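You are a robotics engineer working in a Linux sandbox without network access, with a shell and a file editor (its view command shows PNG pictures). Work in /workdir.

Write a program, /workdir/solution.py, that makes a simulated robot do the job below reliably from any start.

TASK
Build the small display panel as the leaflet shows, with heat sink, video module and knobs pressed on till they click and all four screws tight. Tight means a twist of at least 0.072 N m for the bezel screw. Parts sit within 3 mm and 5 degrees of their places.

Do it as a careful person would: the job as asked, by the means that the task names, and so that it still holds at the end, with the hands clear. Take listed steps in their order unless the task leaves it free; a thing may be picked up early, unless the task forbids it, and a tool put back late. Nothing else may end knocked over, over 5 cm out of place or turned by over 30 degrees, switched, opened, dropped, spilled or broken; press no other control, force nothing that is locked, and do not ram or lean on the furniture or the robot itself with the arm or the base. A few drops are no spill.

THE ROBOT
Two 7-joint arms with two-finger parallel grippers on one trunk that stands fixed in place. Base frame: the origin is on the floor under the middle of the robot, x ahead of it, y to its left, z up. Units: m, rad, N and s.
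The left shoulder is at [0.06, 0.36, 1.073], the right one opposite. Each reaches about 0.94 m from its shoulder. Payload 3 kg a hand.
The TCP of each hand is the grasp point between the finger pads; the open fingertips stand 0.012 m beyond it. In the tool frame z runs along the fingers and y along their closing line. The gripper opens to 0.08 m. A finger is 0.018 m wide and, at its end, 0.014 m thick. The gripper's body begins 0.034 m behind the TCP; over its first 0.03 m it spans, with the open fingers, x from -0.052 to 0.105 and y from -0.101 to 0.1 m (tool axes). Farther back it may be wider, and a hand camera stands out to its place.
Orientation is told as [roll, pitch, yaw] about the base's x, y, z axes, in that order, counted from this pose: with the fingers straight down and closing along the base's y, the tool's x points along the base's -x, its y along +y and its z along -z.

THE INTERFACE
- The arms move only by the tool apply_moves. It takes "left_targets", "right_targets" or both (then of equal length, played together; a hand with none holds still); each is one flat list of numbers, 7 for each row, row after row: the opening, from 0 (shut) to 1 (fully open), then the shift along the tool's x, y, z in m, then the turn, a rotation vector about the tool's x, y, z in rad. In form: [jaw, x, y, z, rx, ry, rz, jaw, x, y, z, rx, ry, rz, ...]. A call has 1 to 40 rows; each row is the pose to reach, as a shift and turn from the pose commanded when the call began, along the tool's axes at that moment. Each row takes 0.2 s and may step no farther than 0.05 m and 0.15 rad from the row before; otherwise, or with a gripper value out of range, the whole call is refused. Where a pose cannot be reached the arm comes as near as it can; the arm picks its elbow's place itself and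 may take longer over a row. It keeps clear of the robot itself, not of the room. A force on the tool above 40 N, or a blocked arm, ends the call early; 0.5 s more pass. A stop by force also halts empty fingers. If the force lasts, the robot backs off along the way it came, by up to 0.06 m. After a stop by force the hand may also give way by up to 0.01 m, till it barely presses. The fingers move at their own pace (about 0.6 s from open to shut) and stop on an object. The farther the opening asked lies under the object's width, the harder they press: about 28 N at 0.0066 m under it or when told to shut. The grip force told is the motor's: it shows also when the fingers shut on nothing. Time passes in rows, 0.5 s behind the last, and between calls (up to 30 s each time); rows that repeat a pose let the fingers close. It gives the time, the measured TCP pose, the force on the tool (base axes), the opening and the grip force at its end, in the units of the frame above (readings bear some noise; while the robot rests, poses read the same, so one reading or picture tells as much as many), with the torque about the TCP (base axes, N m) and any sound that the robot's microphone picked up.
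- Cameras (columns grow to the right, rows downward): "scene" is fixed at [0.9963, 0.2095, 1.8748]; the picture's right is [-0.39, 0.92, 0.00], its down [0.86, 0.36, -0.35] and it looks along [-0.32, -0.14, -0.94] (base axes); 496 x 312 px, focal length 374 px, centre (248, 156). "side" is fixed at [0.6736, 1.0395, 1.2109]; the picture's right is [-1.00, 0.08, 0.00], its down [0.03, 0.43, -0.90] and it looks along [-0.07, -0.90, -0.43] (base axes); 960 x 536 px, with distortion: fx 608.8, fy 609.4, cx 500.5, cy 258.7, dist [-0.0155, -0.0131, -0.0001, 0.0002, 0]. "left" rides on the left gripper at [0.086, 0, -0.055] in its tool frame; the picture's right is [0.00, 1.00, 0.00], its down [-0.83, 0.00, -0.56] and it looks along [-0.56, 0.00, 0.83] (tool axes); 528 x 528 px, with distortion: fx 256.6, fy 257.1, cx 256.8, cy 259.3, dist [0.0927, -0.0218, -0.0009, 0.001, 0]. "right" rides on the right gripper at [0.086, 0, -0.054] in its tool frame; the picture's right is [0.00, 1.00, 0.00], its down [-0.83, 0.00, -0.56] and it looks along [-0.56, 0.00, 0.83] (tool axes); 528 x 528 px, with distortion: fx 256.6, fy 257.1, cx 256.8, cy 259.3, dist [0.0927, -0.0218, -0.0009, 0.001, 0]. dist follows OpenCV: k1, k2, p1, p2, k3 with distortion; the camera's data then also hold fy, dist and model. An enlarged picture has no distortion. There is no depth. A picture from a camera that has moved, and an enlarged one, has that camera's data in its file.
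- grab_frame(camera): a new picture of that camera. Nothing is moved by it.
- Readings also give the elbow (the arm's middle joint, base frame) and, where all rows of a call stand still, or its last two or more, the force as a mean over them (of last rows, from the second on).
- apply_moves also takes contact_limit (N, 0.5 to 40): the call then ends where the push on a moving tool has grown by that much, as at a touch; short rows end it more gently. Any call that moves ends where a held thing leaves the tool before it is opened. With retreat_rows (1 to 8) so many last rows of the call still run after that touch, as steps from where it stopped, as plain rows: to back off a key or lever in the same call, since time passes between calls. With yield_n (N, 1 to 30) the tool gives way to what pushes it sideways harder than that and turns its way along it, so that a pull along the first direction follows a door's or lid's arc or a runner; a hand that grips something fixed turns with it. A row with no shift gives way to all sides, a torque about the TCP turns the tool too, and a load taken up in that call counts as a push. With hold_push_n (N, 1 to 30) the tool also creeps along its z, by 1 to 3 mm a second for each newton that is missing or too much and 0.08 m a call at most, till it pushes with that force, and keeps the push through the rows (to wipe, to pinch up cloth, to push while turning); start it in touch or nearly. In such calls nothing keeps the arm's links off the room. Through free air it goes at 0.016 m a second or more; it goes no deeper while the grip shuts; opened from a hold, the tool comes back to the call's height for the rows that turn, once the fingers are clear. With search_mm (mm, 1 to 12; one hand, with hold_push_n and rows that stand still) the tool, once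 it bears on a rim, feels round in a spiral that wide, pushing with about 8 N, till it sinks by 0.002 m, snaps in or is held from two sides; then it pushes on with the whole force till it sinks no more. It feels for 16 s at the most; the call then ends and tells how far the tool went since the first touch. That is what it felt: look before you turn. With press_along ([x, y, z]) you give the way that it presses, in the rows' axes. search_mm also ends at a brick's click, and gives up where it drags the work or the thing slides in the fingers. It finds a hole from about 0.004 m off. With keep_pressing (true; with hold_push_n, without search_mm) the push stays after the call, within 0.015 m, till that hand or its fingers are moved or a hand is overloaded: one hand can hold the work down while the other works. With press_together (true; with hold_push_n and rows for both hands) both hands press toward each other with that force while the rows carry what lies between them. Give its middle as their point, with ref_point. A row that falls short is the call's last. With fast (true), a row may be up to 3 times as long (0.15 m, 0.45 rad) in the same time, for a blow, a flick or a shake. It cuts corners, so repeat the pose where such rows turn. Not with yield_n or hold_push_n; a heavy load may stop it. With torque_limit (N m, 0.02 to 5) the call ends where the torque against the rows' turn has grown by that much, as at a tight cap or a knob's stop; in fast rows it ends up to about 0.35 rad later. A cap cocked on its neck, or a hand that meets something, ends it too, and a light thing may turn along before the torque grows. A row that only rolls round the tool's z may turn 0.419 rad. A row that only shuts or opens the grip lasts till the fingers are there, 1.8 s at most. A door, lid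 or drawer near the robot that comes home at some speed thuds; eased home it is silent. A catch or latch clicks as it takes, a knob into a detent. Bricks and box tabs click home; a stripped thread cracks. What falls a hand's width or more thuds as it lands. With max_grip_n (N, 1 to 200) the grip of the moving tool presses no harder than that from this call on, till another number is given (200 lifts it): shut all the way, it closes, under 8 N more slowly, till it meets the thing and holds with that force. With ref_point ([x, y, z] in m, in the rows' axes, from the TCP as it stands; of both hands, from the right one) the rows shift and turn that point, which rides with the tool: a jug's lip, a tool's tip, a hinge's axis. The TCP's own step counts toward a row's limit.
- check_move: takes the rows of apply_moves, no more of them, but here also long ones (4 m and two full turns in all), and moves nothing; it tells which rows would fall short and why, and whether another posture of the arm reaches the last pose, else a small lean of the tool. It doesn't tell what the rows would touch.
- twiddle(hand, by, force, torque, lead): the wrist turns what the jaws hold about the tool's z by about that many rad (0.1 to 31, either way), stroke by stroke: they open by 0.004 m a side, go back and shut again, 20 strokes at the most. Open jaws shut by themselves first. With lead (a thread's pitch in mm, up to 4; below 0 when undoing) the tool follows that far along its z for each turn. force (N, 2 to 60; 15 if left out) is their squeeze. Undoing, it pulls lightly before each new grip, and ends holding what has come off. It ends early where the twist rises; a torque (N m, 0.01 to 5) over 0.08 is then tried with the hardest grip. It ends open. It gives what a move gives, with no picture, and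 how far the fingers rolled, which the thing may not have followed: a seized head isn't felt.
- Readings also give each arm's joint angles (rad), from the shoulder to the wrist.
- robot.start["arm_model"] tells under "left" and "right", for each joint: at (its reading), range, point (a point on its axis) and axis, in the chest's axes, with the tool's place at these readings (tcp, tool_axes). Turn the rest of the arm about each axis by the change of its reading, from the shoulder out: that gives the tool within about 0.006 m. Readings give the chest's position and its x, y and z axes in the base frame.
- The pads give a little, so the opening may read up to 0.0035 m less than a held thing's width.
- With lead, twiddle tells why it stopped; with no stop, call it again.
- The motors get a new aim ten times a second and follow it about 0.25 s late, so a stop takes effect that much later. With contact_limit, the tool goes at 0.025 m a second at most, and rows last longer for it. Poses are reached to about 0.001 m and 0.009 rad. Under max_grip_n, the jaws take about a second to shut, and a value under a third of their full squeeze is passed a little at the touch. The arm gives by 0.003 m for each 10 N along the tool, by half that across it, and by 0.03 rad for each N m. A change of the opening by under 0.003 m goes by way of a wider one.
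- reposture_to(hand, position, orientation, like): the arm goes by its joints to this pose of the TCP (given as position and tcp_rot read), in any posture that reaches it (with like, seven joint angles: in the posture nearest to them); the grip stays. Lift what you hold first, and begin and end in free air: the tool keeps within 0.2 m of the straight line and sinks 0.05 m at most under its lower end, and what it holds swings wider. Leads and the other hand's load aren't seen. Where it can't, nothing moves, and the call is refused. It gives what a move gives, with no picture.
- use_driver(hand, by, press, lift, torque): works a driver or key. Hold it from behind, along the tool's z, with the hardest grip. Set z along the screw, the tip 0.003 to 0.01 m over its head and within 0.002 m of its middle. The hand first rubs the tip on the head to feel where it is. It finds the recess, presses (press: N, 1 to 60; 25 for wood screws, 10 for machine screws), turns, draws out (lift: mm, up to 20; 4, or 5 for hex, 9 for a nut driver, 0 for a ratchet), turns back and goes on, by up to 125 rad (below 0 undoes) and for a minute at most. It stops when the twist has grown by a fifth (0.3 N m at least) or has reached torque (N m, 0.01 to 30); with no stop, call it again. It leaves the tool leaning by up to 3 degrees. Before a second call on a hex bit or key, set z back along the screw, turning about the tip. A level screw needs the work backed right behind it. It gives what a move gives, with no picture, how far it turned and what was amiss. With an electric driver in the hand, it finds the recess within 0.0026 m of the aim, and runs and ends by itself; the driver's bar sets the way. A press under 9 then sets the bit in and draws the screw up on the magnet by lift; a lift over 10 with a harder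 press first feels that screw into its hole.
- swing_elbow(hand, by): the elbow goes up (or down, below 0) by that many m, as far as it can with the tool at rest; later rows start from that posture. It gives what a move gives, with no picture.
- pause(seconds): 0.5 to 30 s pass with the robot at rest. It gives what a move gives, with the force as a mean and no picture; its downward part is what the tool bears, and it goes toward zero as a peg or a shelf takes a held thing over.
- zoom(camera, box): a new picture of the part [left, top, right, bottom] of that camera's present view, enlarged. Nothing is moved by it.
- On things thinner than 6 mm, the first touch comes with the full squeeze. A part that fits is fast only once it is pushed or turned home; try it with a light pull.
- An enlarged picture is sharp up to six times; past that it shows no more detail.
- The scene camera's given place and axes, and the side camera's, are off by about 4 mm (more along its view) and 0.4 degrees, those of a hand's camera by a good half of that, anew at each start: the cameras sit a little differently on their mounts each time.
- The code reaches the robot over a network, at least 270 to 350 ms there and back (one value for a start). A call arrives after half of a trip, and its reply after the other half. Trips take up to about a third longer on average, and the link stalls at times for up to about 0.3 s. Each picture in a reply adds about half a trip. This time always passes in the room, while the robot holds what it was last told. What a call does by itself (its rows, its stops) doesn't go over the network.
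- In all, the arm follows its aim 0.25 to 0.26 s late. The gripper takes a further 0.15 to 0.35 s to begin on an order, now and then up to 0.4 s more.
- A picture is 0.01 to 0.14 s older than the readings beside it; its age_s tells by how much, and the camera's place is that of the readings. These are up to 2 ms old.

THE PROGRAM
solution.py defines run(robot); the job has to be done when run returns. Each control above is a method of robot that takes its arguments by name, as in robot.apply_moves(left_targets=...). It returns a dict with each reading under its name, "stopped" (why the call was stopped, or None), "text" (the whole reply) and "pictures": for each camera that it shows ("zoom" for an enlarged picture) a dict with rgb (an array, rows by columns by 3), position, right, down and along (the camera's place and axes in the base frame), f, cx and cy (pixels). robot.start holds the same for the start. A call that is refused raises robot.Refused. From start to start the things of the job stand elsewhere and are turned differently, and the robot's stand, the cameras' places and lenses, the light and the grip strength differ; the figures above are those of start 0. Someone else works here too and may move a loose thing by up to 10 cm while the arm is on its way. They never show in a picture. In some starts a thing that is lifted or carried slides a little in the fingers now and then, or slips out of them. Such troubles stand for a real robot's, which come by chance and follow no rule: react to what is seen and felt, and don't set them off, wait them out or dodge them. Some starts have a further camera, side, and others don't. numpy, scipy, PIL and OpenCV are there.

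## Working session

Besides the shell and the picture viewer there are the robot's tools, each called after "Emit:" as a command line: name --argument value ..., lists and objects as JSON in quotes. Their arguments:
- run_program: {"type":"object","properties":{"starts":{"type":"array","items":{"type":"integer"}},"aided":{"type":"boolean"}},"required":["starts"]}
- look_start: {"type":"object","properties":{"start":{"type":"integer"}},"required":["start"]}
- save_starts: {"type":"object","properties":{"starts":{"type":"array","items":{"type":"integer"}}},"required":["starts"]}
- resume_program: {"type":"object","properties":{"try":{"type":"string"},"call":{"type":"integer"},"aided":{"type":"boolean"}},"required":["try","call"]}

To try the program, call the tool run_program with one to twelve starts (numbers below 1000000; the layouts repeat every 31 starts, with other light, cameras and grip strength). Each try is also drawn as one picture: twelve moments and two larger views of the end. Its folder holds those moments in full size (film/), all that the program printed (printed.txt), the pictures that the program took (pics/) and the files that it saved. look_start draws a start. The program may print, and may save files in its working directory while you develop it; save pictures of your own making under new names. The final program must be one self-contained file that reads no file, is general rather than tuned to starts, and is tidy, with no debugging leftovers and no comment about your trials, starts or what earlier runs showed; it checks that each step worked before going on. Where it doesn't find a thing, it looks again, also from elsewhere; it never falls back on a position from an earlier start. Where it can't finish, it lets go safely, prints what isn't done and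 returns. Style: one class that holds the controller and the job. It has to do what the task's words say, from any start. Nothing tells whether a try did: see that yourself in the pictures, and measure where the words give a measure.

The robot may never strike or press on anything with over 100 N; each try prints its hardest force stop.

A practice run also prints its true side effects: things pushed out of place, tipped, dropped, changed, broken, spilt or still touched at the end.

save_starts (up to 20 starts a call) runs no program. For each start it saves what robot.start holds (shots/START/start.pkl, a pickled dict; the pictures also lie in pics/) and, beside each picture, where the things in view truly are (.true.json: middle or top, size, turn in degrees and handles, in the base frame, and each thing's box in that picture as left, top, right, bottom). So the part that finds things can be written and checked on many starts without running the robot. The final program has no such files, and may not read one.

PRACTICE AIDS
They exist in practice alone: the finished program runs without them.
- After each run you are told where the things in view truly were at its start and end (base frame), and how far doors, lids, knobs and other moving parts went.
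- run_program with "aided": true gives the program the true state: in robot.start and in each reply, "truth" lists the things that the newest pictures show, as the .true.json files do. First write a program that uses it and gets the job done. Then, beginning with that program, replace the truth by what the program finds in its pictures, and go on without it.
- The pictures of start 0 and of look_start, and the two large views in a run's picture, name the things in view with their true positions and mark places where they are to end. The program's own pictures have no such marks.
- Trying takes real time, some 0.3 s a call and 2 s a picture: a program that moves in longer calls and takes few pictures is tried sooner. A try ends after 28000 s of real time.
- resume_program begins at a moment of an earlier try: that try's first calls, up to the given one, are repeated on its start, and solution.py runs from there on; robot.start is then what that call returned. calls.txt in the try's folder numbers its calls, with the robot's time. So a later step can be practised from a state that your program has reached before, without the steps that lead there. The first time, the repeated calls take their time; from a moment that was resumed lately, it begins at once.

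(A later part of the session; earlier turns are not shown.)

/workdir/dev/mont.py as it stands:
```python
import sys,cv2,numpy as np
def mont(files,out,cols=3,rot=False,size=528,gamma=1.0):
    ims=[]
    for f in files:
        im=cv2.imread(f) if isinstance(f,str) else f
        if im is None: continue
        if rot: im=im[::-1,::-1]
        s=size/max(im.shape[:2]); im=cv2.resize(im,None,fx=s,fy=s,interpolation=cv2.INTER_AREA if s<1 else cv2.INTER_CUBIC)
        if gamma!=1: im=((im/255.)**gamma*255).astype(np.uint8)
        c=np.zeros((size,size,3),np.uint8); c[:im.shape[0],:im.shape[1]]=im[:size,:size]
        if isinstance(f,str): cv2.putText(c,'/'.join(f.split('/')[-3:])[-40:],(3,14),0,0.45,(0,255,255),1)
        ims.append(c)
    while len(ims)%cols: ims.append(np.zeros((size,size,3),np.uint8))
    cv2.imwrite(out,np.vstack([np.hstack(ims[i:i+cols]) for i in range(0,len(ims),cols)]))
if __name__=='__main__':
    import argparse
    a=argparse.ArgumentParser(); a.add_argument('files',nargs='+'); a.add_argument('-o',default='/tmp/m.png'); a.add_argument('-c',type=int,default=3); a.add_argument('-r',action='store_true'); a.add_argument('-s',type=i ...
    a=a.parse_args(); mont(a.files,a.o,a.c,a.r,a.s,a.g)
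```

Emit:
run_program --starts '[4,5,6,7,9,10,11,16]' --aided true

```text
start 4: the program ran to its end; ended at 1107 s after 648 calls; force stops 0; side effects: none; picture: runs/033_start4/film.png
truly, at the start (base frame, m): main board middle [0.628, 0.363, 0.758], turned -91.0 degrees; round speaker middle [0.552, -0.465, 0.747], turned 169.0 degrees; display module middle [0.708, 0.361, 0.758], turned -91.0 degrees; panel bezel middle [0.85, 0.314, 0.762], turned -87.0 degrees; heat sink middle [0.865, -0.038, 0.746], turned -167.0 degrees; video module middle [0.619, -0.124, 0.747], turned -140.0 degrees; bezel screw middle [0.546, -0.166, 0.748], turned 114.0 degrees; bezel screw middle [0.572, -0.105, 0.748], turned 83.0 degrees; bezel screw middle [0.815, -0.493, 0.748], turned 45.0 degrees; bezel screw middle [0.538, -0.07, 0.748], turned -116.0 degrees; control knob middle [0.544, -0.309, 0.749], turned -84.0 degrees; control knob middle [0.699, -0.407, 0.76], turned -16.0 degrees; small parts board middle [0.655, -0.34, 0.745], turned -90.0 degrees; cross screwdriver middle [0.831, -0.284, 0.755], turned -99.0 degrees; display rest middle [0.668, 0.362, 0.746], turned -91.0 degrees; panel housing middle [0.745, -0.01, 0.784], turned -90.0 degrees
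truly, at the end (base frame, m): main board middle [0.746, 0.013, 0.768], turned -90.0 degrees; round speaker middle [0.745, -0.06, 0.765], turned -148.0 degrees; display module middle [0.745, -0.01, 0.789], turned -90.0 degrees; panel bezel middle [0.745, -0.01, 0.797], turned -90.0 degrees; heat sink middle [0.746, 0.031, 0.774], turned -90.0 degrees; video module middle [0.746, -0.01, 0.772], turned -90.0 degrees; bezel screw middle [0.787, 0.1, 0.797], turned 86.0 degrees; bezel screw middle [0.788, -0.118, 0.797], turned 4.0 degrees; bezel screw middle [0.703, 0.1, 0.797], turned 10.0 degrees; bezel screw middle [0.704, -0.118, 0.797], turned 159.0 degrees; control knob middle [0.746, -0.107, 0.811], turned -67.0 degrees; control knob middle [0.745, 0.089, 0.811], turned -11.0 degrees; display rest middle [0.668, 0.362, 0.746], turned -91.0 degrees; small parts board middle [0.655, -0.34, 0.745], turned -90.0 degrees
truly, parts that move: way bar (green end pushed in: it drives in; red: o slides from -5 (shut) to 5 (open) mm: 5 at the start, 5 to 5 on the way, 5 at the end; electric cross screwdriver shaft turns from 0 (shut) to 360 (open) degrees: 0 at the start, -8139.3 to 0 on the way, -8139.3 at the end
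131 Setback: the sink has moved
149 Setback: the sink slipped out of the fingers
151 Setback: the right hand did not arrive
648 The panel is built.
648 END pictures 166 real 1279 cpu 112

start 5: the program ran to its end; ended at 552 s after 301 calls; force stops 0; side effects: none; picture: runs/033_start5/film.png
truly, at the start (base frame, m): main board middle [0.608, 0.364, 0.758], turned -86.0 degrees; round speaker middle [0.607, -0.407, 0.755], turned 150.0 degrees; display module middle [0.687, 0.371, 0.758], turned -86.0 degrees; panel bezel middle [0.869, 0.407, 0.762], turned -78.0 degrees; heat sink middle [0.566, -0.059, 0.746], turned -129.0 degrees; video module middle [0.631, -0.172, 0.748], turned 91.0 degrees; bezel screw middle [0.566, 0.081, 0.748], turned -99.0 degrees; bezel screw middle [0.736, -0.149, 0.743], turned 98.0 degrees; bezel screw middle [0.559, -0.227, 0.748], turned 64.0 degrees; bezel screw middle [0.653, -0.063, 0.748], turned 145.0 degrees; control knob middle [0.659, -0.272, 0.76], turned 165.0 degrees; control knob middle [0.57, -0.481, 0.749], turned 155.0 degrees; panel housing middle [0.745, 0.04, 0.784], turned -90.0 degrees; small parts board middle [0.655, -0.29, 0.745], turned -90.0 degrees; electric cross screwdriver middle [0.893, -0.276, 0.899], turned -104.0 degrees; way bar (green end pushed in: it drives in; red: o middle [0.888, -0.275, 0.848], slid to 0.005 (shut -0.005, open 0.005)
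truly, at the end (base frame, m): main board middle [0.746, 0.061, 0.768], turned -90.0 degrees; round speaker middle [0.673, -0.195, 0.768], turned -179.0 degrees; display module middle [0.687, 0.371, 0.758], turned -86.0 degrees; panel bezel middle [0.869, 0.407, 0.762], turned -78.0 degrees; heat sink middle [0.746, 0.079, 0.774], turned -90.0 degrees; video module middle [0.746, 0.038, 0.772], turned 89.0 degrees; bezel screw middle [0.566, 0.081, 0.748], turned -99.0 degrees; bezel screw middle [0.736, -0.149, 0.743], turned 98.0 degrees; bezel screw middle [0.559, -0.227, 0.748], turned 64.0 degrees; bezel screw middle [0.653, -0.063, 0.748], turned 145.0 degrees; control knob middle [0.659, -0.272, 0.76], turned 165.0 degrees; control knob middle [0.57, -0.481, 0.749], turned 155.0 degrees; display rest middle [0.648, 0.367, 0.746], turned -86.0 degrees; small parts board middle [0.655, -0.29, 0.745], turned -90.0 degrees; cross screwdriver middle [0.78, -0.314, 0.755], turned -93.0 degrees; electric cross screwdriver middle [0.893, -0.276, 0.899], turned -104.0 degrees
truly, parts that move: way bar (green end pushed in: it drives in; red: o slides from -5 (shut) to 5 (open) mm: 5 at the start, 5 to 5 on the way, 5 at the end; electric cross screwdriver shaft turns from 0 (shut) to 360 (open) degrees: 0 at the start, 0 to 0 on the way, 0 at the end
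208 Setback: the speaker slipped out of the fingers
210 Setback: the right hand did not arrive
250 Setback: the speaker is not where it was
291 Setback: the fingers missed the speaker
299 Setback: no hand can grip the speaker
299 Setback: the right camera finds no view of the speaker
299 Setback: the right camera finds no view of the speaker
299 Setback: the right camera finds no view of the speaker
301 Not done: fit speaker 1, fit display 1, fit bezel 1, fit screw 1, fit screw 2, fit screw 3, fit screw 4, tighten screw 1, tighten screw 2, tighten screw 3, tighten screw 4, put the driver back, fit knob 1, fit knob 2
301 END pictures 87 real 651 cpu 120

start 6: the program ran to its end; ended at 1239 s after 650 calls; force stops 0; side effects: none; picture: runs/033_start6/film.png
truly, at the start (base frame, m): main board middle [0.618, 0.404, 0.758], turned -92.0 degrees; round speaker middle [0.621, 0.026, 0.747], turned 40.0 degrees; display module middle [0.698, 0.401, 0.758], turned -92.0 degrees; panel bezel middle [0.837, 0.467, 0.762], turned -87.0 degrees; heat sink middle [0.856, -0.091, 0.746], turned 136.0 degrees; video module middle [0.613, -0.047, 0.747], turned 108.0 degrees; bezel screw middle [0.574, -0.105, 0.748], turned 145.0 degrees; bezel screw middle [0.729, -0.424, 0.748], turned -131.0 degrees; bezel screw middle [0.662, -0.467, 0.748], turned -21.0 degrees; bezel screw middle [0.764, -0.285, 0.748], turned 92.0 degrees; control knob middle [0.895, 0.085, 0.749], turned -35.0 degrees; control knob middle [0.733, -0.115, 0.749], turned 166.0 degrees; small parts board middle [0.655, -0.24, 0.745], turned -90.0 degrees; display rest middle [0.658, 0.403, 0.746], turned -92.0 degrees; panel housing middle [0.745, 0.09, 0.784], turned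 -90.0 degrees; cross screwdriver middle [0.838, -0.253, 0.755], turned -109.0 degrees
truly, at the end (base frame, m): main board middle [0.745, 0.112, 0.768], turned -90.0 degrees; round speaker middle [0.745, 0.038, 0.765], turned -15.0 degrees; display module middle [0.745, 0.09, 0.789], turned -90.0 degrees; panel bezel middle [0.745, 0.09, 0.797], turned -90.0 degrees; heat sink middle [0.745, 0.13, 0.774], turned 90.0 degrees; video module middle [0.745, 0.089, 0.772], turned 89.0 degrees; bezel screw middle [0.788, 0.198, 0.797], turned 76.0 degrees; bezel screw middle [0.703, -0.019, 0.797], turned -162.0 degrees; bezel screw middle [0.704, 0.199, 0.797], turned -97.0 degrees; bezel screw middle [0.787, -0.02, 0.797], turned 0.0 degrees; control knob middle [0.746, 0.188, 0.811], turned 67.0 degrees; control knob middle [0.745, -0.008, 0.811], turned -179.0 degrees; display rest middle [0.658, 0.403, 0.746], turned -92.0 degrees; bezel rest middle [0.837, 0.467, 0.749], turned -87.0 degrees; small parts board middle [0.655, -0.24, 0.745], turned -90.0 degrees
truly, parts that move: way bar (green end pushed in: it drives in; red: o slides from -5 (shut) to 5 (open) mm: 5 at the start, 5 to 5 on the way, 5 at the end; electric cross screwdriver shaft turns from 0 (shut) to 360 (open) degrees: 0 at the start, -7948.8 to 0 on the way, -7948.7 at the end
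650 The panel is built.
650 END pictures 159 real 1387 cpu 122

start 7: the program ran to its end; ended at 1039 s after 593 calls; force stops 0; side effects: none; picture: runs/033_start7/film.png
truly, at the start (base frame, m): main board middle [0.643, 0.404, 0.758], turned -85.0 degrees; round speaker middle [0.678, -0.107, 0.747], turned 62.0 degrees; display module middle [0.722, 0.411, 0.758], turned -85.0 degrees; panel bezel middle [0.861, 0.404, 0.762], turned -82.0 degrees; heat sink middle [0.607, 0.077, 0.746], turned -106.0 degrees; video module middle [0.753, -0.24, 0.753], turned -90.0 degrees; bezel screw middle [0.686, 0.085, 0.748], turned -11.0 degrees; bezel screw middle [0.603, -0.313, 0.748], turned -4.0 degrees; bezel screw middle [0.759, -0.379, 0.748], turned 22.0 degrees; bezel screw middle [0.709, -0.399, 0.748], turned -117.0 degrees; control knob middle [0.655, 0.022, 0.749], turned -177.0 degrees; control knob middle [0.85, -0.099, 0.749], turned 177.0 degrees; small parts board middle [0.705, -0.24, 0.745], turned -90.0 degrees; display rest middle [0.682, 0.407, 0.746], turned -85.0 degrees; cross screwdriver middle [0.84, -0.241, 0.755], turned -79.0 degrees; electric cross screwdriver middle [0.937, -0.111, 0.899], turned -86.0 degrees
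truly, at the end (base frame, m): main board middle [0.796, 0.112, 0.768], turned -90.0 degrees; round speaker middle [0.796, 0.039, 0.765], turned 81.0 degrees; display module middle [0.796, 0.09, 0.789], turned -90.0 degrees; panel bezel middle [0.795, 0.09, 0.797], turned -90.0 degrees; heat sink middle [0.796, 0.13, 0.774], turned -89.0 degrees; video module middle [0.796, 0.089, 0.772], turned -90.0 degrees; bezel screw middle [0.838, 0.199, 0.801], turned -47.0 degrees; bezel screw middle [0.753, -0.019, 0.801], turned 56.0 degrees; control knob middle [0.655, 0.022, 0.749], turned -177.0 degrees; control knob middle [0.85, -0.099, 0.749], turned 177.0 degrees; display rest middle [0.682, 0.407, 0.746], turned -85.0 degrees; bezel rest middle [0.861, 0.404, 0.749], turned -82.0 degrees; small parts board middle [0.704, -0.24, 0.745], turned -90.0 degrees
truly, parts that move: way bar (green end pushed in: it drives in; red: o slides from -5 (shut) to 5 (open) mm: 5 at the start, 5 to 5 on the way, 5 at the end; electric cross screwdriver shaft turns from 0 (shut) to 360 (open) degrees: 0 at the start, 0 to 0 on the way, -0 at the end
235 Setback: the speaker is not where it was
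287 Setback: the display slipped out of the fingers
492 Setback: the bit is not to be seen over the screw
504 Setback: the bit is not to be seen over the screw
516 Setback: the bit is not to be seen over the screw
529 Setback: the bit is not to be seen over the screw
541 Setback: the bit is not to be seen over the screw
553 Setback: the bit is not to be seen over the screw
565 Setback: the bit is not to be seen over the screw
578 Setback: the bit is not to be seen over the screw
593 Not done: tighten screw 1, tighten screw 2, tighten screw 3, tighten screw 4, put the driver back, fit knob 1, fit knob 2
593 END pictures 154 real 1197 cpu 124

start 9: the program ran to its end; ended at 1052 s after 568 calls; force stops 0; side effects: none; picture: runs/033_start9/film.png
truly, at the start (base frame, m): main board middle [0.508, 0.35, 0.758], turned -87.0 degrees; round speaker middle [0.446, -0.28, 0.747], turned -78.0 degrees; display module middle [0.588, 0.355, 0.758], turned -87.0 degrees; panel bezel middle [0.733, 0.306, 0.762], turned -81.0 degrees; heat sink middle [0.488, -0.524, 0.746], turned -106.0 degrees; video module middle [0.703, -0.539, 0.747], turned -74.0 degrees; bezel screw middle [0.755, -0.106, 0.748], turned 29.0 degrees; bezel screw middle [0.455, -0.402, 0.748], turned 100.0 degrees; bezel screw middle [0.451, -0.349, 0.748], turned 66.0 degrees; bezel screw middle [0.447, -0.469, 0.748], turned -52.0 degrees; control knob middle [0.482, -0.173, 0.749], turned -83.0 degrees; control knob middle [0.505, -0.257, 0.76], turned 172.0 degrees; electric cross screwdriver middle [0.782, -0.187, 0.899], turned -90.0 degrees; display rest middle [0.548, 0.352, 0.746], turned -87.0 degrees; small parts board middle [0.561, -0.341, 0.745], turned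 -89.0 degrees; way bar (green end pushed in: it drives in; red: o middle [0.777, -0.187, 0.848], slid to 0.005 (shut -0.005, open 0.005)
truly, at the end (base frame, m): main board middle [0.645, 0.012, 0.768], turned -90.0 degrees; round speaker middle [0.644, -0.061, 0.765], turned -38.0 degrees; display module middle [0.645, -0.01, 0.789], turned -90.0 degrees; panel bezel middle [0.645, -0.009, 0.797], turned -91.0 degrees; heat sink middle [0.645, 0.03, 0.774], turned 0.0 degrees; video module middle [0.645, -0.011, 0.772], turned -90.0 degrees; bezel screw middle [0.686, -0.119, 0.797], turned 85.0 degrees; bezel screw middle [0.602, -0.119, 0.797], turned 41.0 degrees; bezel screw middle [0.688, 0.099, 0.797], turned 46.0 degrees; bezel screw middle [0.604, 0.099, 0.797], turned -72.0 degrees; control knob middle [0.644, -0.108, 0.811], turned -90.0 degrees; control knob middle [0.646, 0.088, 0.811], turned -151.0 degrees; display rest middle [0.548, 0.352, 0.746], turned -87.0 degrees; small parts board middle [0.561, -0.341, 0.745], turned -89.0 degrees; cross screwdriver middle [0.706, -0.323, 0.755], turned -93.0 degrees; bezel rest middle [0.733, 0.306, 0.749], turned -81.0 degrees
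truly, parts that move: way bar (green end pushed in: it drives in; red: o slides from -5 (shut) to 5 (open) mm: 5 at the start, 5 to 5 on the way, 5 at the end; electric cross screwdriver shaft turns from 0 (shut) to 360 (open) degrees: 0 at the start, -7790.4 to 0 on the way, -7790.4 at the end
568 The panel is built.
568 END pictures 141 real 1339 cpu 185

start 10: the program ran to its end; ended at 1015 s after 569 calls; force stops 0; side effects: none; picture: runs/033_start10/film.png
truly, at the start (base frame, m): main board middle [0.647, 0.499, 0.758], turned -89.0 degrees; round speaker middle [0.603, -0.257, 0.747], turned -14.0 degrees; display module middle [0.727, 0.5, 0.758], turned -89.0 degrees; panel bezel middle [0.888, 0.424, 0.762], turned -101.0 degrees; heat sink middle [0.635, -0.009, 0.746], turned -100.0 degrees; video module middle [0.716, -0.073, 0.749], turned -90.0 degrees; bezel screw middle [0.585, -0.059, 0.748], turned 17.0 degrees; bezel screw middle [0.604, -0.353, 0.748], turned 42.0 degrees; bezel screw middle [0.597, -0.166, 0.748], turned -32.0 degrees; bezel screw middle [0.684, 0.095, 0.748], turned -164.0 degrees; control knob middle [0.649, 0.164, 0.749], turned -132.0 degrees; control knob middle [0.887, -0.34, 0.749], turned 95.0 degrees; display rest middle [0.687, 0.5, 0.746], turned -89.0 degrees; panel housing middle [0.795, 0.14, 0.784], turned -90.0 degrees; bezel rest middle [0.888, 0.424, 0.749], turned -101.0 degrees
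truly, at the end (base frame, m): main board middle [0.795, 0.163, 0.768], turned -90.0 degrees; round speaker middle [0.795, 0.09, 0.765], turned -105.0 degrees; display module middle [0.795, 0.141, 0.789], turned -90.0 degrees; panel bezel middle [0.795, 0.141, 0.797], turned -90.0 degrees; heat sink middle [0.795, 0.181, 0.774], turned -90.0 degrees; video module middle [0.795, 0.14, 0.772], turned -90.0 degrees; bezel screw middle [0.753, 0.25, 0.797], turned -35.0 degrees; bezel screw middle [0.837, 0.031, 0.797], turned -65.0 degrees; bezel screw middle [0.753, 0.032, 0.797], turned -112.0 degrees; bezel screw middle [0.837, 0.249, 0.797], turned 131.0 degrees; control knob middle [0.795, 0.238, 0.811], turned -159.0 degrees; control knob middle [0.795, 0.042, 0.811], turned 117.0 degrees; display rest middle [0.687, 0.5, 0.746], turned -89.0 degrees; bezel rest middle [0.888, 0.424, 0.749], turned -101.0 degrees
truly, parts that move: way bar (green end pushed in: it drives in; red: o slides from -5 (shut) to 5 (open) mm: 5 at the start, 5 to 5 on the way, 5 at the end; electric cross screwdriver shaft turns from 0 (shut) to 360 (open) degrees: 0 at the start, -7919.3 to 0 on the way, -7919.3 at the end
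569 The panel is built.
569 END pictures 145 real 1240 cpu 80

start 11: the program ran to its end; ended at 1448 s after 719 calls; force stops 0; side effects: none; picture: runs/033_start11/film.png
truly, at the start (base frame, m): main board middle [0.61, 0.429, 0.758], turned -97.0 degrees; round speaker middle [0.544, -0.138, 0.747], turned -15.0 degrees; display module middle [0.689, 0.42, 0.758], turned -97.0 degrees; panel bezel middle [0.878, 0.455, 0.762], turned -109.0 degrees; heat sink middle [0.567, -0.237, 0.754], turned -7.0 degrees; video module middle [0.635, -0.038, 0.747], turned 36.0 degrees; bezel screw middle [0.537, -0.029, 0.748], turned 102.0 degrees; bezel screw middle [0.852, -0.086, 0.748], turned -122.0 degrees; bezel screw middle [0.648, 0.148, 0.743], turned -70.0 degrees; bezel screw middle [0.856, -0.359, 0.748], turned -179.0 degrees; control knob middle [0.572, -0.067, 0.749], turned -169.0 degrees; control knob middle [0.649, -0.384, 0.749], turned 79.0 degrees; display rest middle [0.649, 0.425, 0.746], turned -97.0 degrees; electric cross screwdriver middle [0.86, -0.191, 0.899], turned -78.0 degrees; small parts board middle [0.655, -0.24, 0.745], turned -90.0 degrees; way bar (green end pushed in: it drives in; red: o middle [0.856, -0.191, 0.848], slid to 0.005 (shut -0.005, open 0.005)
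truly, at the end (base frame, m): main board middle [0.745, 0.112, 0.768], turned -90.0 degrees; round speaker middle [0.745, 0.039, 0.765], turned 36.0 degrees; display module middle [0.745, 0.09, 0.789], turned -90.0 degrees; panel bezel middle [0.745, 0.091, 0.797], turned 90.0 degrees; heat sink middle [0.745, 0.13, 0.774], turned -90.0 degrees; video module middle [0.745, 0.089, 0.772], turned 90.0 degrees; bezel screw middle [0.787, 0.2, 0.797], turned 30.0 degrees; bezel screw middle [0.788, -0.018, 0.797], turned -162.0 degrees; bezel screw middle [0.703, 0.2, 0.797], turned -170.0 degrees; bezel screw middle [0.704, -0.018, 0.797], turned 128.0 degrees; control knob middle [0.745, -0.007, 0.811], turned -170.0 degrees; control knob middle [0.745, 0.189, 0.811], turned 77.0 degrees; display rest middle [0.649, 0.425, 0.746], turned -97.0 degrees; bezel rest middle [0.878, 0.455, 0.749], turned -109.0 degrees; small parts board middle [0.655, -0.24, 0.745], turned -90.0 degrees
truly, parts that move: way bar (green end pushed in: it drives in; red: o slides from -5 (shut) to 5 (open) mm: 5 at the start, 5 to 5 on the way, 5 at the end; electric cross screwdriver shaft turns from 0 (shut) to 360 (open) degrees: 0 at the start, -8113.7 to 0 on the way, -8113.7 at the end
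516 Setback: the bit does not land in the screw
604 Setback: the knob has moved
608 Setback: the knob is not where it was
719 The panel is built.
719 END pictures 178 real 1669 cpu 215

start 16: the program ran to its end; ended at 1402 s after 646 calls; force stops 0; side effects: none; picture: runs/033_start16/film.png
truly, at the start (base frame, m): main board middle [0.627, 0.288, 0.758], turned -91.0 degrees; round speaker middle [0.627, -0.488, 0.747], turned -152.0 degrees; display module middle [0.707, 0.286, 0.758], turned -91.0 degrees; panel bezel middle [0.825, 0.36, 0.762], turned -89.0 degrees; heat sink middle [0.549, -0.395, 0.746], turned 117.0 degrees; video module middle [0.568, -0.087, 0.747], turned 171.0 degrees; bezel screw middle [0.597, -0.043, 0.748], turned -154.0 degrees; bezel screw middle [0.551, -0.145, 0.748], turned -153.0 degrees; bezel screw middle [0.758, -0.537, 0.748], turned 158.0 degrees; bezel screw middle [0.647, -0.063, 0.748], turned -59.0 degrees; control knob middle [0.867, 0.068, 0.749], turned 147.0 degrees; control knob middle [0.638, -0.43, 0.76], turned -69.0 degrees; display rest middle [0.667, 0.287, 0.746], turned -91.0 degrees; small parts board middle [0.655, -0.34, 0.745], turned -90.0 degrees; panel housing middle [0.745, -0.01, 0.784], turned -90.0 degrees; bezel rest middle [0.825, 0.36, 0.749], turned -89.0 degrees
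truly, at the end (base frame, m): main board middle [0.745, 0.011, 0.768], turned -90.0 degrees; round speaker middle [0.744, -0.062, 0.765], turned -114.0 degrees; display module middle [0.745, -0.01, 0.789], turned -90.0 degrees; panel bezel middle [0.744, -0.011, 0.797], turned -90.0 degrees; heat sink middle [0.745, 0.029, 0.774], turned 180.0 degrees; video module middle [0.745, -0.012, 0.772], turned -90.0 degrees; bezel screw middle [0.702, -0.119, 0.797], turned 152.0 degrees; bezel screw middle [0.787, 0.099, 0.797], turned 171.0 degrees; bezel screw middle [0.703, 0.099, 0.797], turned 156.0 degrees; bezel screw middle [0.786, -0.119, 0.797], turned -67.0 degrees; control knob middle [0.867, 0.068, 0.749], turned 147.0 degrees; control knob middle [0.638, -0.43, 0.76], turned -69.0 degrees; small parts board middle [0.655, -0.34, 0.745], turned -90.0 degrees; cross screwdriver middle [0.773, -0.388, 0.755], turned -86.0 degrees; electric cross screwdriver middle [0.915, -0.33, 0.899], turned -111.0 degrees; display rest middle [0.667, 0.287, 0.746], turned -91.0 degrees
truly, parts that move: way bar (green end pushed in: it drives in; red: o slides from -5 (shut) to 5 (open) mm: 5 at the start, 5 to 5 on the way, 5 at the end; electric cross screwdriver shaft turns from 0 (shut) to 360 (open) degrees: 0 at the start, -7844.5 to 0 on the way, -7844.5 at the end
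96 Setback: the knob has moved
105 Setback: the knob has moved
114 Setback: the knob has moved
123 Setback: the knob has moved
132 Setback: the knob has moved
136 Setback: the knob is not where it was
512 Setback: the bit does not land in the screw
616 Setback: no hand can grip the knob
620 Setback: no hand can grip the knob
624 Setback: no hand can grip the knob
628 Setback: no hand can grip the knob
632 Setback: no hand can grip the knob
636 Setback: no hand can grip the knob
640 Setback: no hand can grip the knob
644 Setback: no hand can grip the knob
646 Not done: fit knob 1, fit knob 2
646 END pictures 172 real 1698 cpu 372
```

```bash
cd /workdir; sed -n 26,30p /tmp/mon.txt; python3 dev/mont.py -o pics/m.png -c 4 -s 400 $(ls runs/033_start10/v0*_video_0_q9*.jpg | sed -n '3p;$p') $(ls runs/033_start9/v0*_video_0_q9*.jpg | sed -n '3p') $(ls runs/033_start9/v0*_knob_0_q9*.jpg | tail -1) runs/033_start16/v0096*.jpg runs/033_start16/v0136*_0_*.jpg runs/033_start4/v0131*.jpg runs/033_start7/v0235*_0_*.jpg runs/033_start7/v0492*.jpg; for s in 7; do awk '$1>=225 && $1<=245 || $1>=280 && $1<=312 || $1>=470 && $1<=505' runs/033_start$s/log.txt | cut -c1-150 | grep -v PRINT; done; ls runs/033_start7 | grep -E 'v0(49|50|51)'
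```

```text
18:08:05
Mem:            3984        1075        2726          13         412        2909
USER       PID %CPU %MEM    VSZ   RSS TTY      STAT START   TIME COMMAND
 225  408    .mv left 3 z 791.8 F [ 0.3  0.1 -0.7] w 0.3  r10 touch 
 226  411    .mv left 6.3 z 791.7 F [-3.3  1.4  5.9] w 0.3   
 227  415 press_home True 
 227  415 install ('video', '=========', 'saved 227') 
 235  429 !! look the speaker is not where it was
 235  429 !! install the speaker is not where it was
 235  429 recover saved 235 
 239  429 hunt speaker [[ 677.4 -108.2  747.5]] -> speaker (656.0 -62.5 745.0 y-3.1 t1.1) 
 243  438 look speaker right q0.86 e6.3 rel (148.5 -142.1 -16.3 y90.9 t1.0) T-err [ 0.3 -0.4 -1.7] tilt 0 foot 740 
 243  438 plan speaker left w34 cost 2.9 grip 5 pick [ -3.9   1.2 -23.8] 
 283  496    .mv left 4 z 767.3 F [-0.5  0.4 -0.6] w 62.4   
 284  502 close_on w 55.5 hover q0.96 e7.1 off [-0.47 0.85 0.37|0.1 0.1 0.0] 
 287  504    .mv left z 817.1 F [-0.2 -0.4  0. ] w 0.3  r8 the held thing left the tool 
 287  506 !! install the display slipped out of the fingers
 287  506 recover saved 287 
 290  509 hunt display [[721.9 411.4 766. ]
 294  514 look display left q0.97 e10.2 rel (-303.6 -68.3 -2.5 y-175.1 t0.1) T-err [ 0.8 -0.3 -1.7] tilt 0 foot 753 
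 294  514 plan display left w56 cost 0.2 grip 0 pick [ -0.    0.1 -43.2] 
 298  519    .mv left 4 z 765.4 F [0.6 0.2 0.1] w 62.8   
 299  525 close_on w 55.5 hover q0.97 e7.2 off [-0.24 0.03 -0.42|-0.0 0.3 0.1] 
 303  532 has_slid display False q0.93 e6.7 [0.23 0.11 -0.31|-0.6 -0.1 0.1] T-err [ 0.2 -0.2 -1. ] tilt 0 foot 806 at [ -0.  -0. -25.] 
 305  534    .mv left 3 z 796.2 F [ 0.3  0.6 -0.7] w 55.5  r11 touch 
 307  541 install ('display', '', 'saved 307') 
 473  821 look driver right q0.86 e6.5 rel (201.8 141.5 -8.1 y93.6 t0.5) T-err [  0.1  -0.7 -43.1] tilt 0 foot 832 
 473  821 plan driver right w42 cost 15.4 grip 45 pick [  3.1 -45.4 -57. ] 
 477  826    .mv right 4 z 951.6 F [ 0.7  0.1 -0.3] w 61.8   
 478  832 close_on w 42.1 hover q0.68 e2.8 off [1.63 0.53 -0.27|0.1 0.2 0.1] 
 483  841 has_slid driver True q0.92 e4.1 [1.66 0.48 0.12|0.8 0.1 0.9] T-err [ -1.1   0.  -44.7] tilt 0 foot 901 at [ 32. -31. -25.] 
 486  844 has_slid driver False q0.93 e4.2 [-0.20 0.13 -0.23|-0.5 0.1 -0.4] T-err [ -0.7  -0.3 -44.7] tilt 0 foot 904 at [ 33. -31. -24.] 
 492  854 !! sight the bit is not to be seen over the screw
 492  854 !! tighten the bit is not to be seen over the screw
 493  857 recover saved 493 
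 498  864 has_slid driver False q0.91 e4.1 [-0.06 -0.14 -0.31|-1.0 0.1 -1.1] T-err [ -0.2  -0.5 -44.8] tilt 0 foot 903 at [ 33. -31. -24.] 
 504  874 !! sight the bit is not to be seen over the screw
 504  874 !! tighten the bit is not to be seen over the screw
 505  876 recover saved 505 
v0492_bit_0_q85.jpg
v0492_bit_1_q85.jpg
v0492_screw_0_q39.jpg
v0492_screw_1_q39.jpg
v0498_driver_0_q91.jpg
v0504_bit_0_q82.jpg
v0504_bit_1_q82.jpg
v0504_screw_0_q41.jpg
v0504_screw_1_q41.jpg
v0510_driver_0_q92.jpg
v0516_bit_0_q82.jpg
v0516_bit_1_q82.jpg
v0516_screw_0_q42.jpg
v0516_screw_1_q42.jpg
```

View /workdir/pics/m.png

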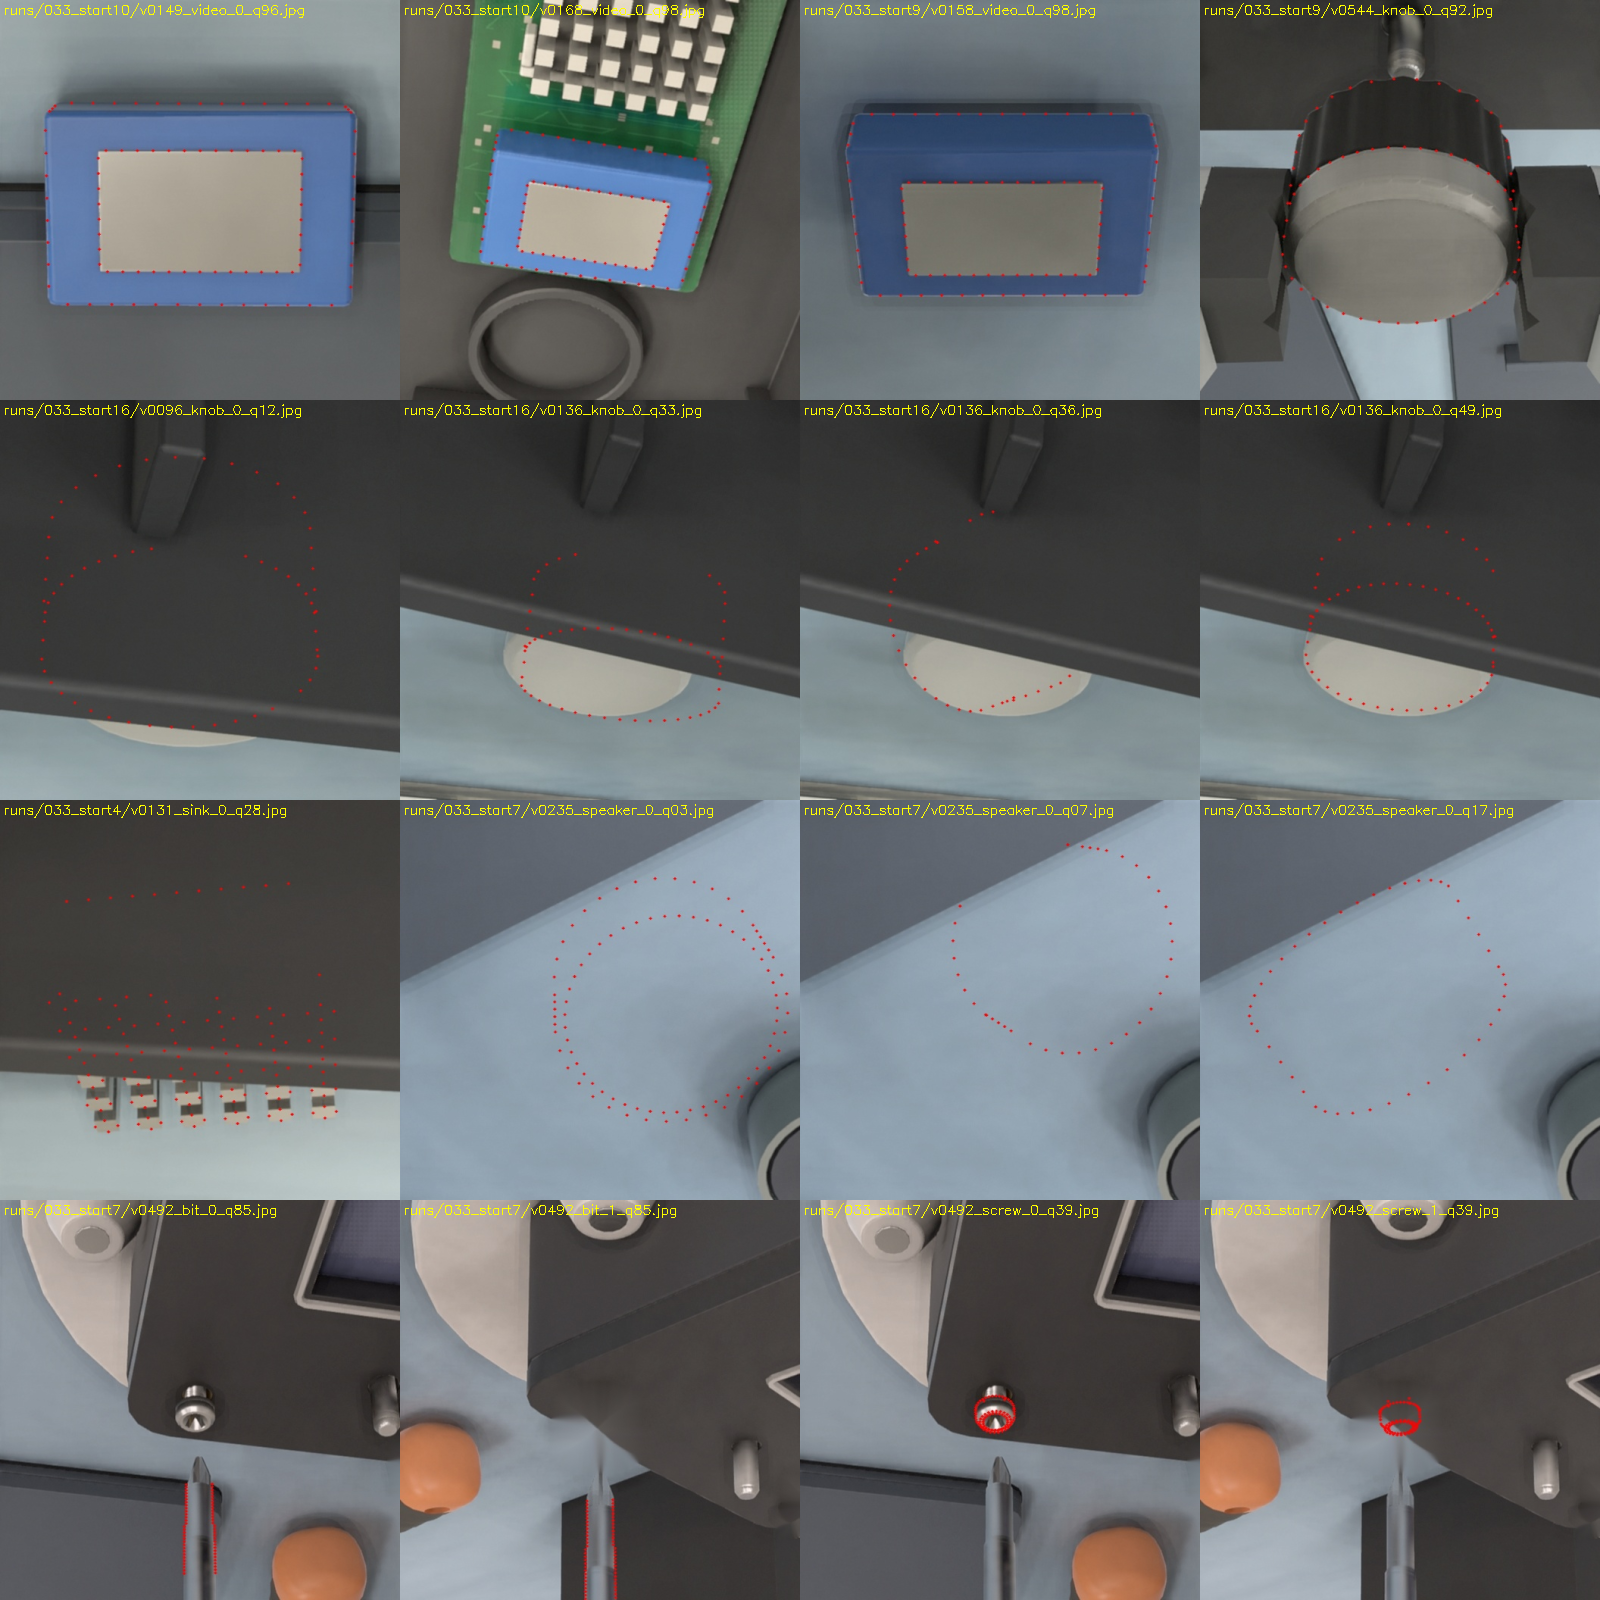

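```bash
cd /workdir; cat > dev/lg <<'E'
#!/bin/bash
# lg RUN FROM TO
awk -v a=$2 -v b=$3 '$1+0>=a && $1+0<=b && $1 ~ /^[0-9]+$/' /workdir/runs/$1/log.txt | grep -v -E 'PRINT|recover saved|!! (look|sight|set_bit)' | cut -c1-${4:-140}
E
chmod +x dev/lg; dev/lg 033_start4 140 175; echo; dev/lg 033_start5 196 300; echo; dev/lg 033_start11 500 535; dev/lg 033_start16 500 512
```

```text
 141  256    .mv right 4 z 758.7 F [ 0.8 -0.4  0.1] w 38.2   
 142  261 close_on w 29.1 hover q0.44 e0.5 off [-0.37 0.45 -0.62|0.0 0.1 -0.0] 
 147  271 has_slid sink True q0.80 e4.9 [-1.22 -0.84 0.76|0.6 0.6 2.0] T-err [ 0.4  1.1 -0.3] tilt 1 foot 754 at [21. -6. -6.] 
 149  274 !! install the sink slipped out of the fingers
 151  274    .mv right z 773.4 F [-0.3  0.6  0.1] w 0.0  r1 the held thing left the tool 
 151  275 !! hunt the right hand did not arrive
 151  275 !! install the right hand did not arrive

 200  370 look speaker right q0.86 e5.1 rel (442.5 -138.8 -7.2 y87.7 t32.6) T-err [-0.1 -0.3 -1.9] tilt 33 foot 736 
 200  370 plan speaker right w34 cost 2.2 grip 0 pick [32.6  0.5 32.9] 
 204  374    .mv right 4 z 764.9 F [ 0.1 -1.2 -0.1] w 41.2   
 205  380 close_on w 32.9 hover q0.81 e3.2 off [-0.01 -0.71 1.46|-0.1 0.0 -0.1] 
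 208  386 !! install the speaker slipped out of the fingers
 210  386    .mv right z 813.2 F [-1.1  0.5  0.7] w 0.0  r1 the held thing left the tool 
 210  387 !! hunt the right hand did not arrive
 210  387 !! install the right hand did not arrive
 239  423 identify nothing at [ 599.4 -364.3  750. ] 
 240  423 identify nothing at [ 599.7 -314.   750. ] 
 243  429 identify nothing at [ 716.1 -287.   750. ] 
 244  429 identify nothing at [ 599.  -264.5  750. ] 
 245  429 identify nothing at [ 599.8 -214.   750. ] 
 246  429 identify speaker q0.77 e2.8 (674.8 -205.8 753.2 y-5.4 t18.4) 
 246  429 survey ([], 'saved 246') 
 250  435 !! install the speaker is not where it was
 281  474 hunt speaker [[ 674.  -203.6  760.3]] -> speaker (776.2 -268.3 755.7 y178.4 t135.3) cpu 11
 285  483 look speaker right q0.54 e0.6 rel (310.9 30.5 12.5 y-90.7 t119.6) T-err [ 96.4 -76.3  -5.2] tilt 90 foot 747 
 285  483 plan None 
 285  483 plan None 
 285  483 plan None 
 285  483 plan speaker right w34 cost 36.1 grip 86 pick [  1.5 -33.9 126.9] 
 290  516    .mv right 4 z 770.9 F [-0.9  0.4  0.5] w 42.5   
 291  522 !! close_on the fingers missed the speaker
 291  522 !! install the fingers missed the speaker
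 299  534 look speaker right q0.79 e1.7 rel (304.9 43.6 -15.9 y-88.2 t121.3) T-err [109.6 -70.6 -33.9] tilt 90 foot 747 
 299  534 plan None 
 299  534 plan None 
 299  534 plan None 
 299  534 plan None 
 299  534 !! install no hand can grip the speaker
 299  534 !! install the right camera finds no view of the speaker
 299  534 !! install the right camera finds no view of the speaker
 299  534 !! install the right camera finds no view of the speaker

 500 1048 has_slid driver False q0.93 e4.1 [0.35 0.57 -0.93|-1.3 0.1 -1.3] T-err [  1.7   0.1 -42.8] tilt 0 foot 902 at [ 28. -28. -25.] 
 506 1059 sight q0.88 e5.2 [-1.85 -0.14 -0.00|-0.0 -0.0 17.5] lean 0 screw (108.2 43.2 39.1 y91.5 t1.3) T-err [-0.3  1.4 -0. ] tilt 0 foot 7
 508 1061    .mv right 2.5 z 1010.5 F [ 1.1 -0.1 -3.3] w 42.0  r7 touch 
 510 1065    .mv right 2.5 z 1012.1 F [-0.3  0.5 -2.9] w 42.0  r6 touch 
 512 1069    .mv right 2.5 z 1010.3 F [ 0.3 -0.3 -2.9] w 42.0  r9 touch 
 514 1073    .mv right 2.5 z 1010.1 F [ 0.9  0.2 -1.7] w 42.0  r8 touch 
 516 1077    .mv right 2.5 z 1011.9 F [-0.3 -0.1 -3.3] w 42.0  r6 touch 
 516 1079 !! tighten the bit does not land in the screw
 522 1088 has_slid driver False q0.92 e4.0 [0.26 0.68 -0.53|-0.4 -0.1 0.1] T-err [  1.7   0.8 -43.3] tilt 0 foot 904 at [ 29. -28. -25.] 
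 528 1099 sight q0.79 e4.2 [-1.63 0.66 0.00|0.0 -0.0 31.7] lean 0 screw (109.0 43.2 39.4 y95.7 t5.0) T-err [-0.3  0.1  0.3] tilt 0 foot 793 
 530 1101    .mv right 2.5 z 1010.9 F [-0.5  0.  -3.1] w 42.0  r7 touch 
 532 1105    .mv right 2.5 z 1010.0 F [-0.1 -0.3 -3. ] w 42.0  r8 touch 
 532 1108 set_bit [-0.6  0.3  2.3] 
 533 1108    .mv right 12 0.15 z 1005.4 F [ 0.3  0.9 -0.4] w 42.0  r26 torque 
 535 1115 tighten (True, 'q0.59 e1.7', '(108.9 43.3 34.5 y96.7 t0.2)', 'T-err [ 0.8  0.5 -0.6] tilt 0 foot 789', '=========', 'saved 535') 
 502 1035 sight q0.89 e5.3 [-0.52 1.19 -0.00|0.0 -0.0 6.3] lean 0 screw (107.1 -41.3 38.7 y148.5 t2.3) T-err [ 0.5  0.  -0.4] tilt 0 foot 79
 504 1037    .mv right 2.5 z 1010.6 F [ 0.3  0.  -3.4] w 41.7  r7 touch 
 506 1041    .mv right 2.5 z 1011.1 F [-0.4  0.3 -3.8] w 41.9  r6 touch 
 508 1044    .mv right 2.5 z 1012.6 F [ 0.1  0.3 -2.1] w 41.9  r6 touch 
 510 1048    .mv right 2.5 z 1010.3 F [ 0.5  0.5 -3.7] w 41.9  r7 touch 
 512 1051    .mv right 2.5 z 1010.5 F [-0.9  0.6 -3.7] w 41.9  r8 touch 
 512 1054 !! tighten the bit does not land in the screw
```

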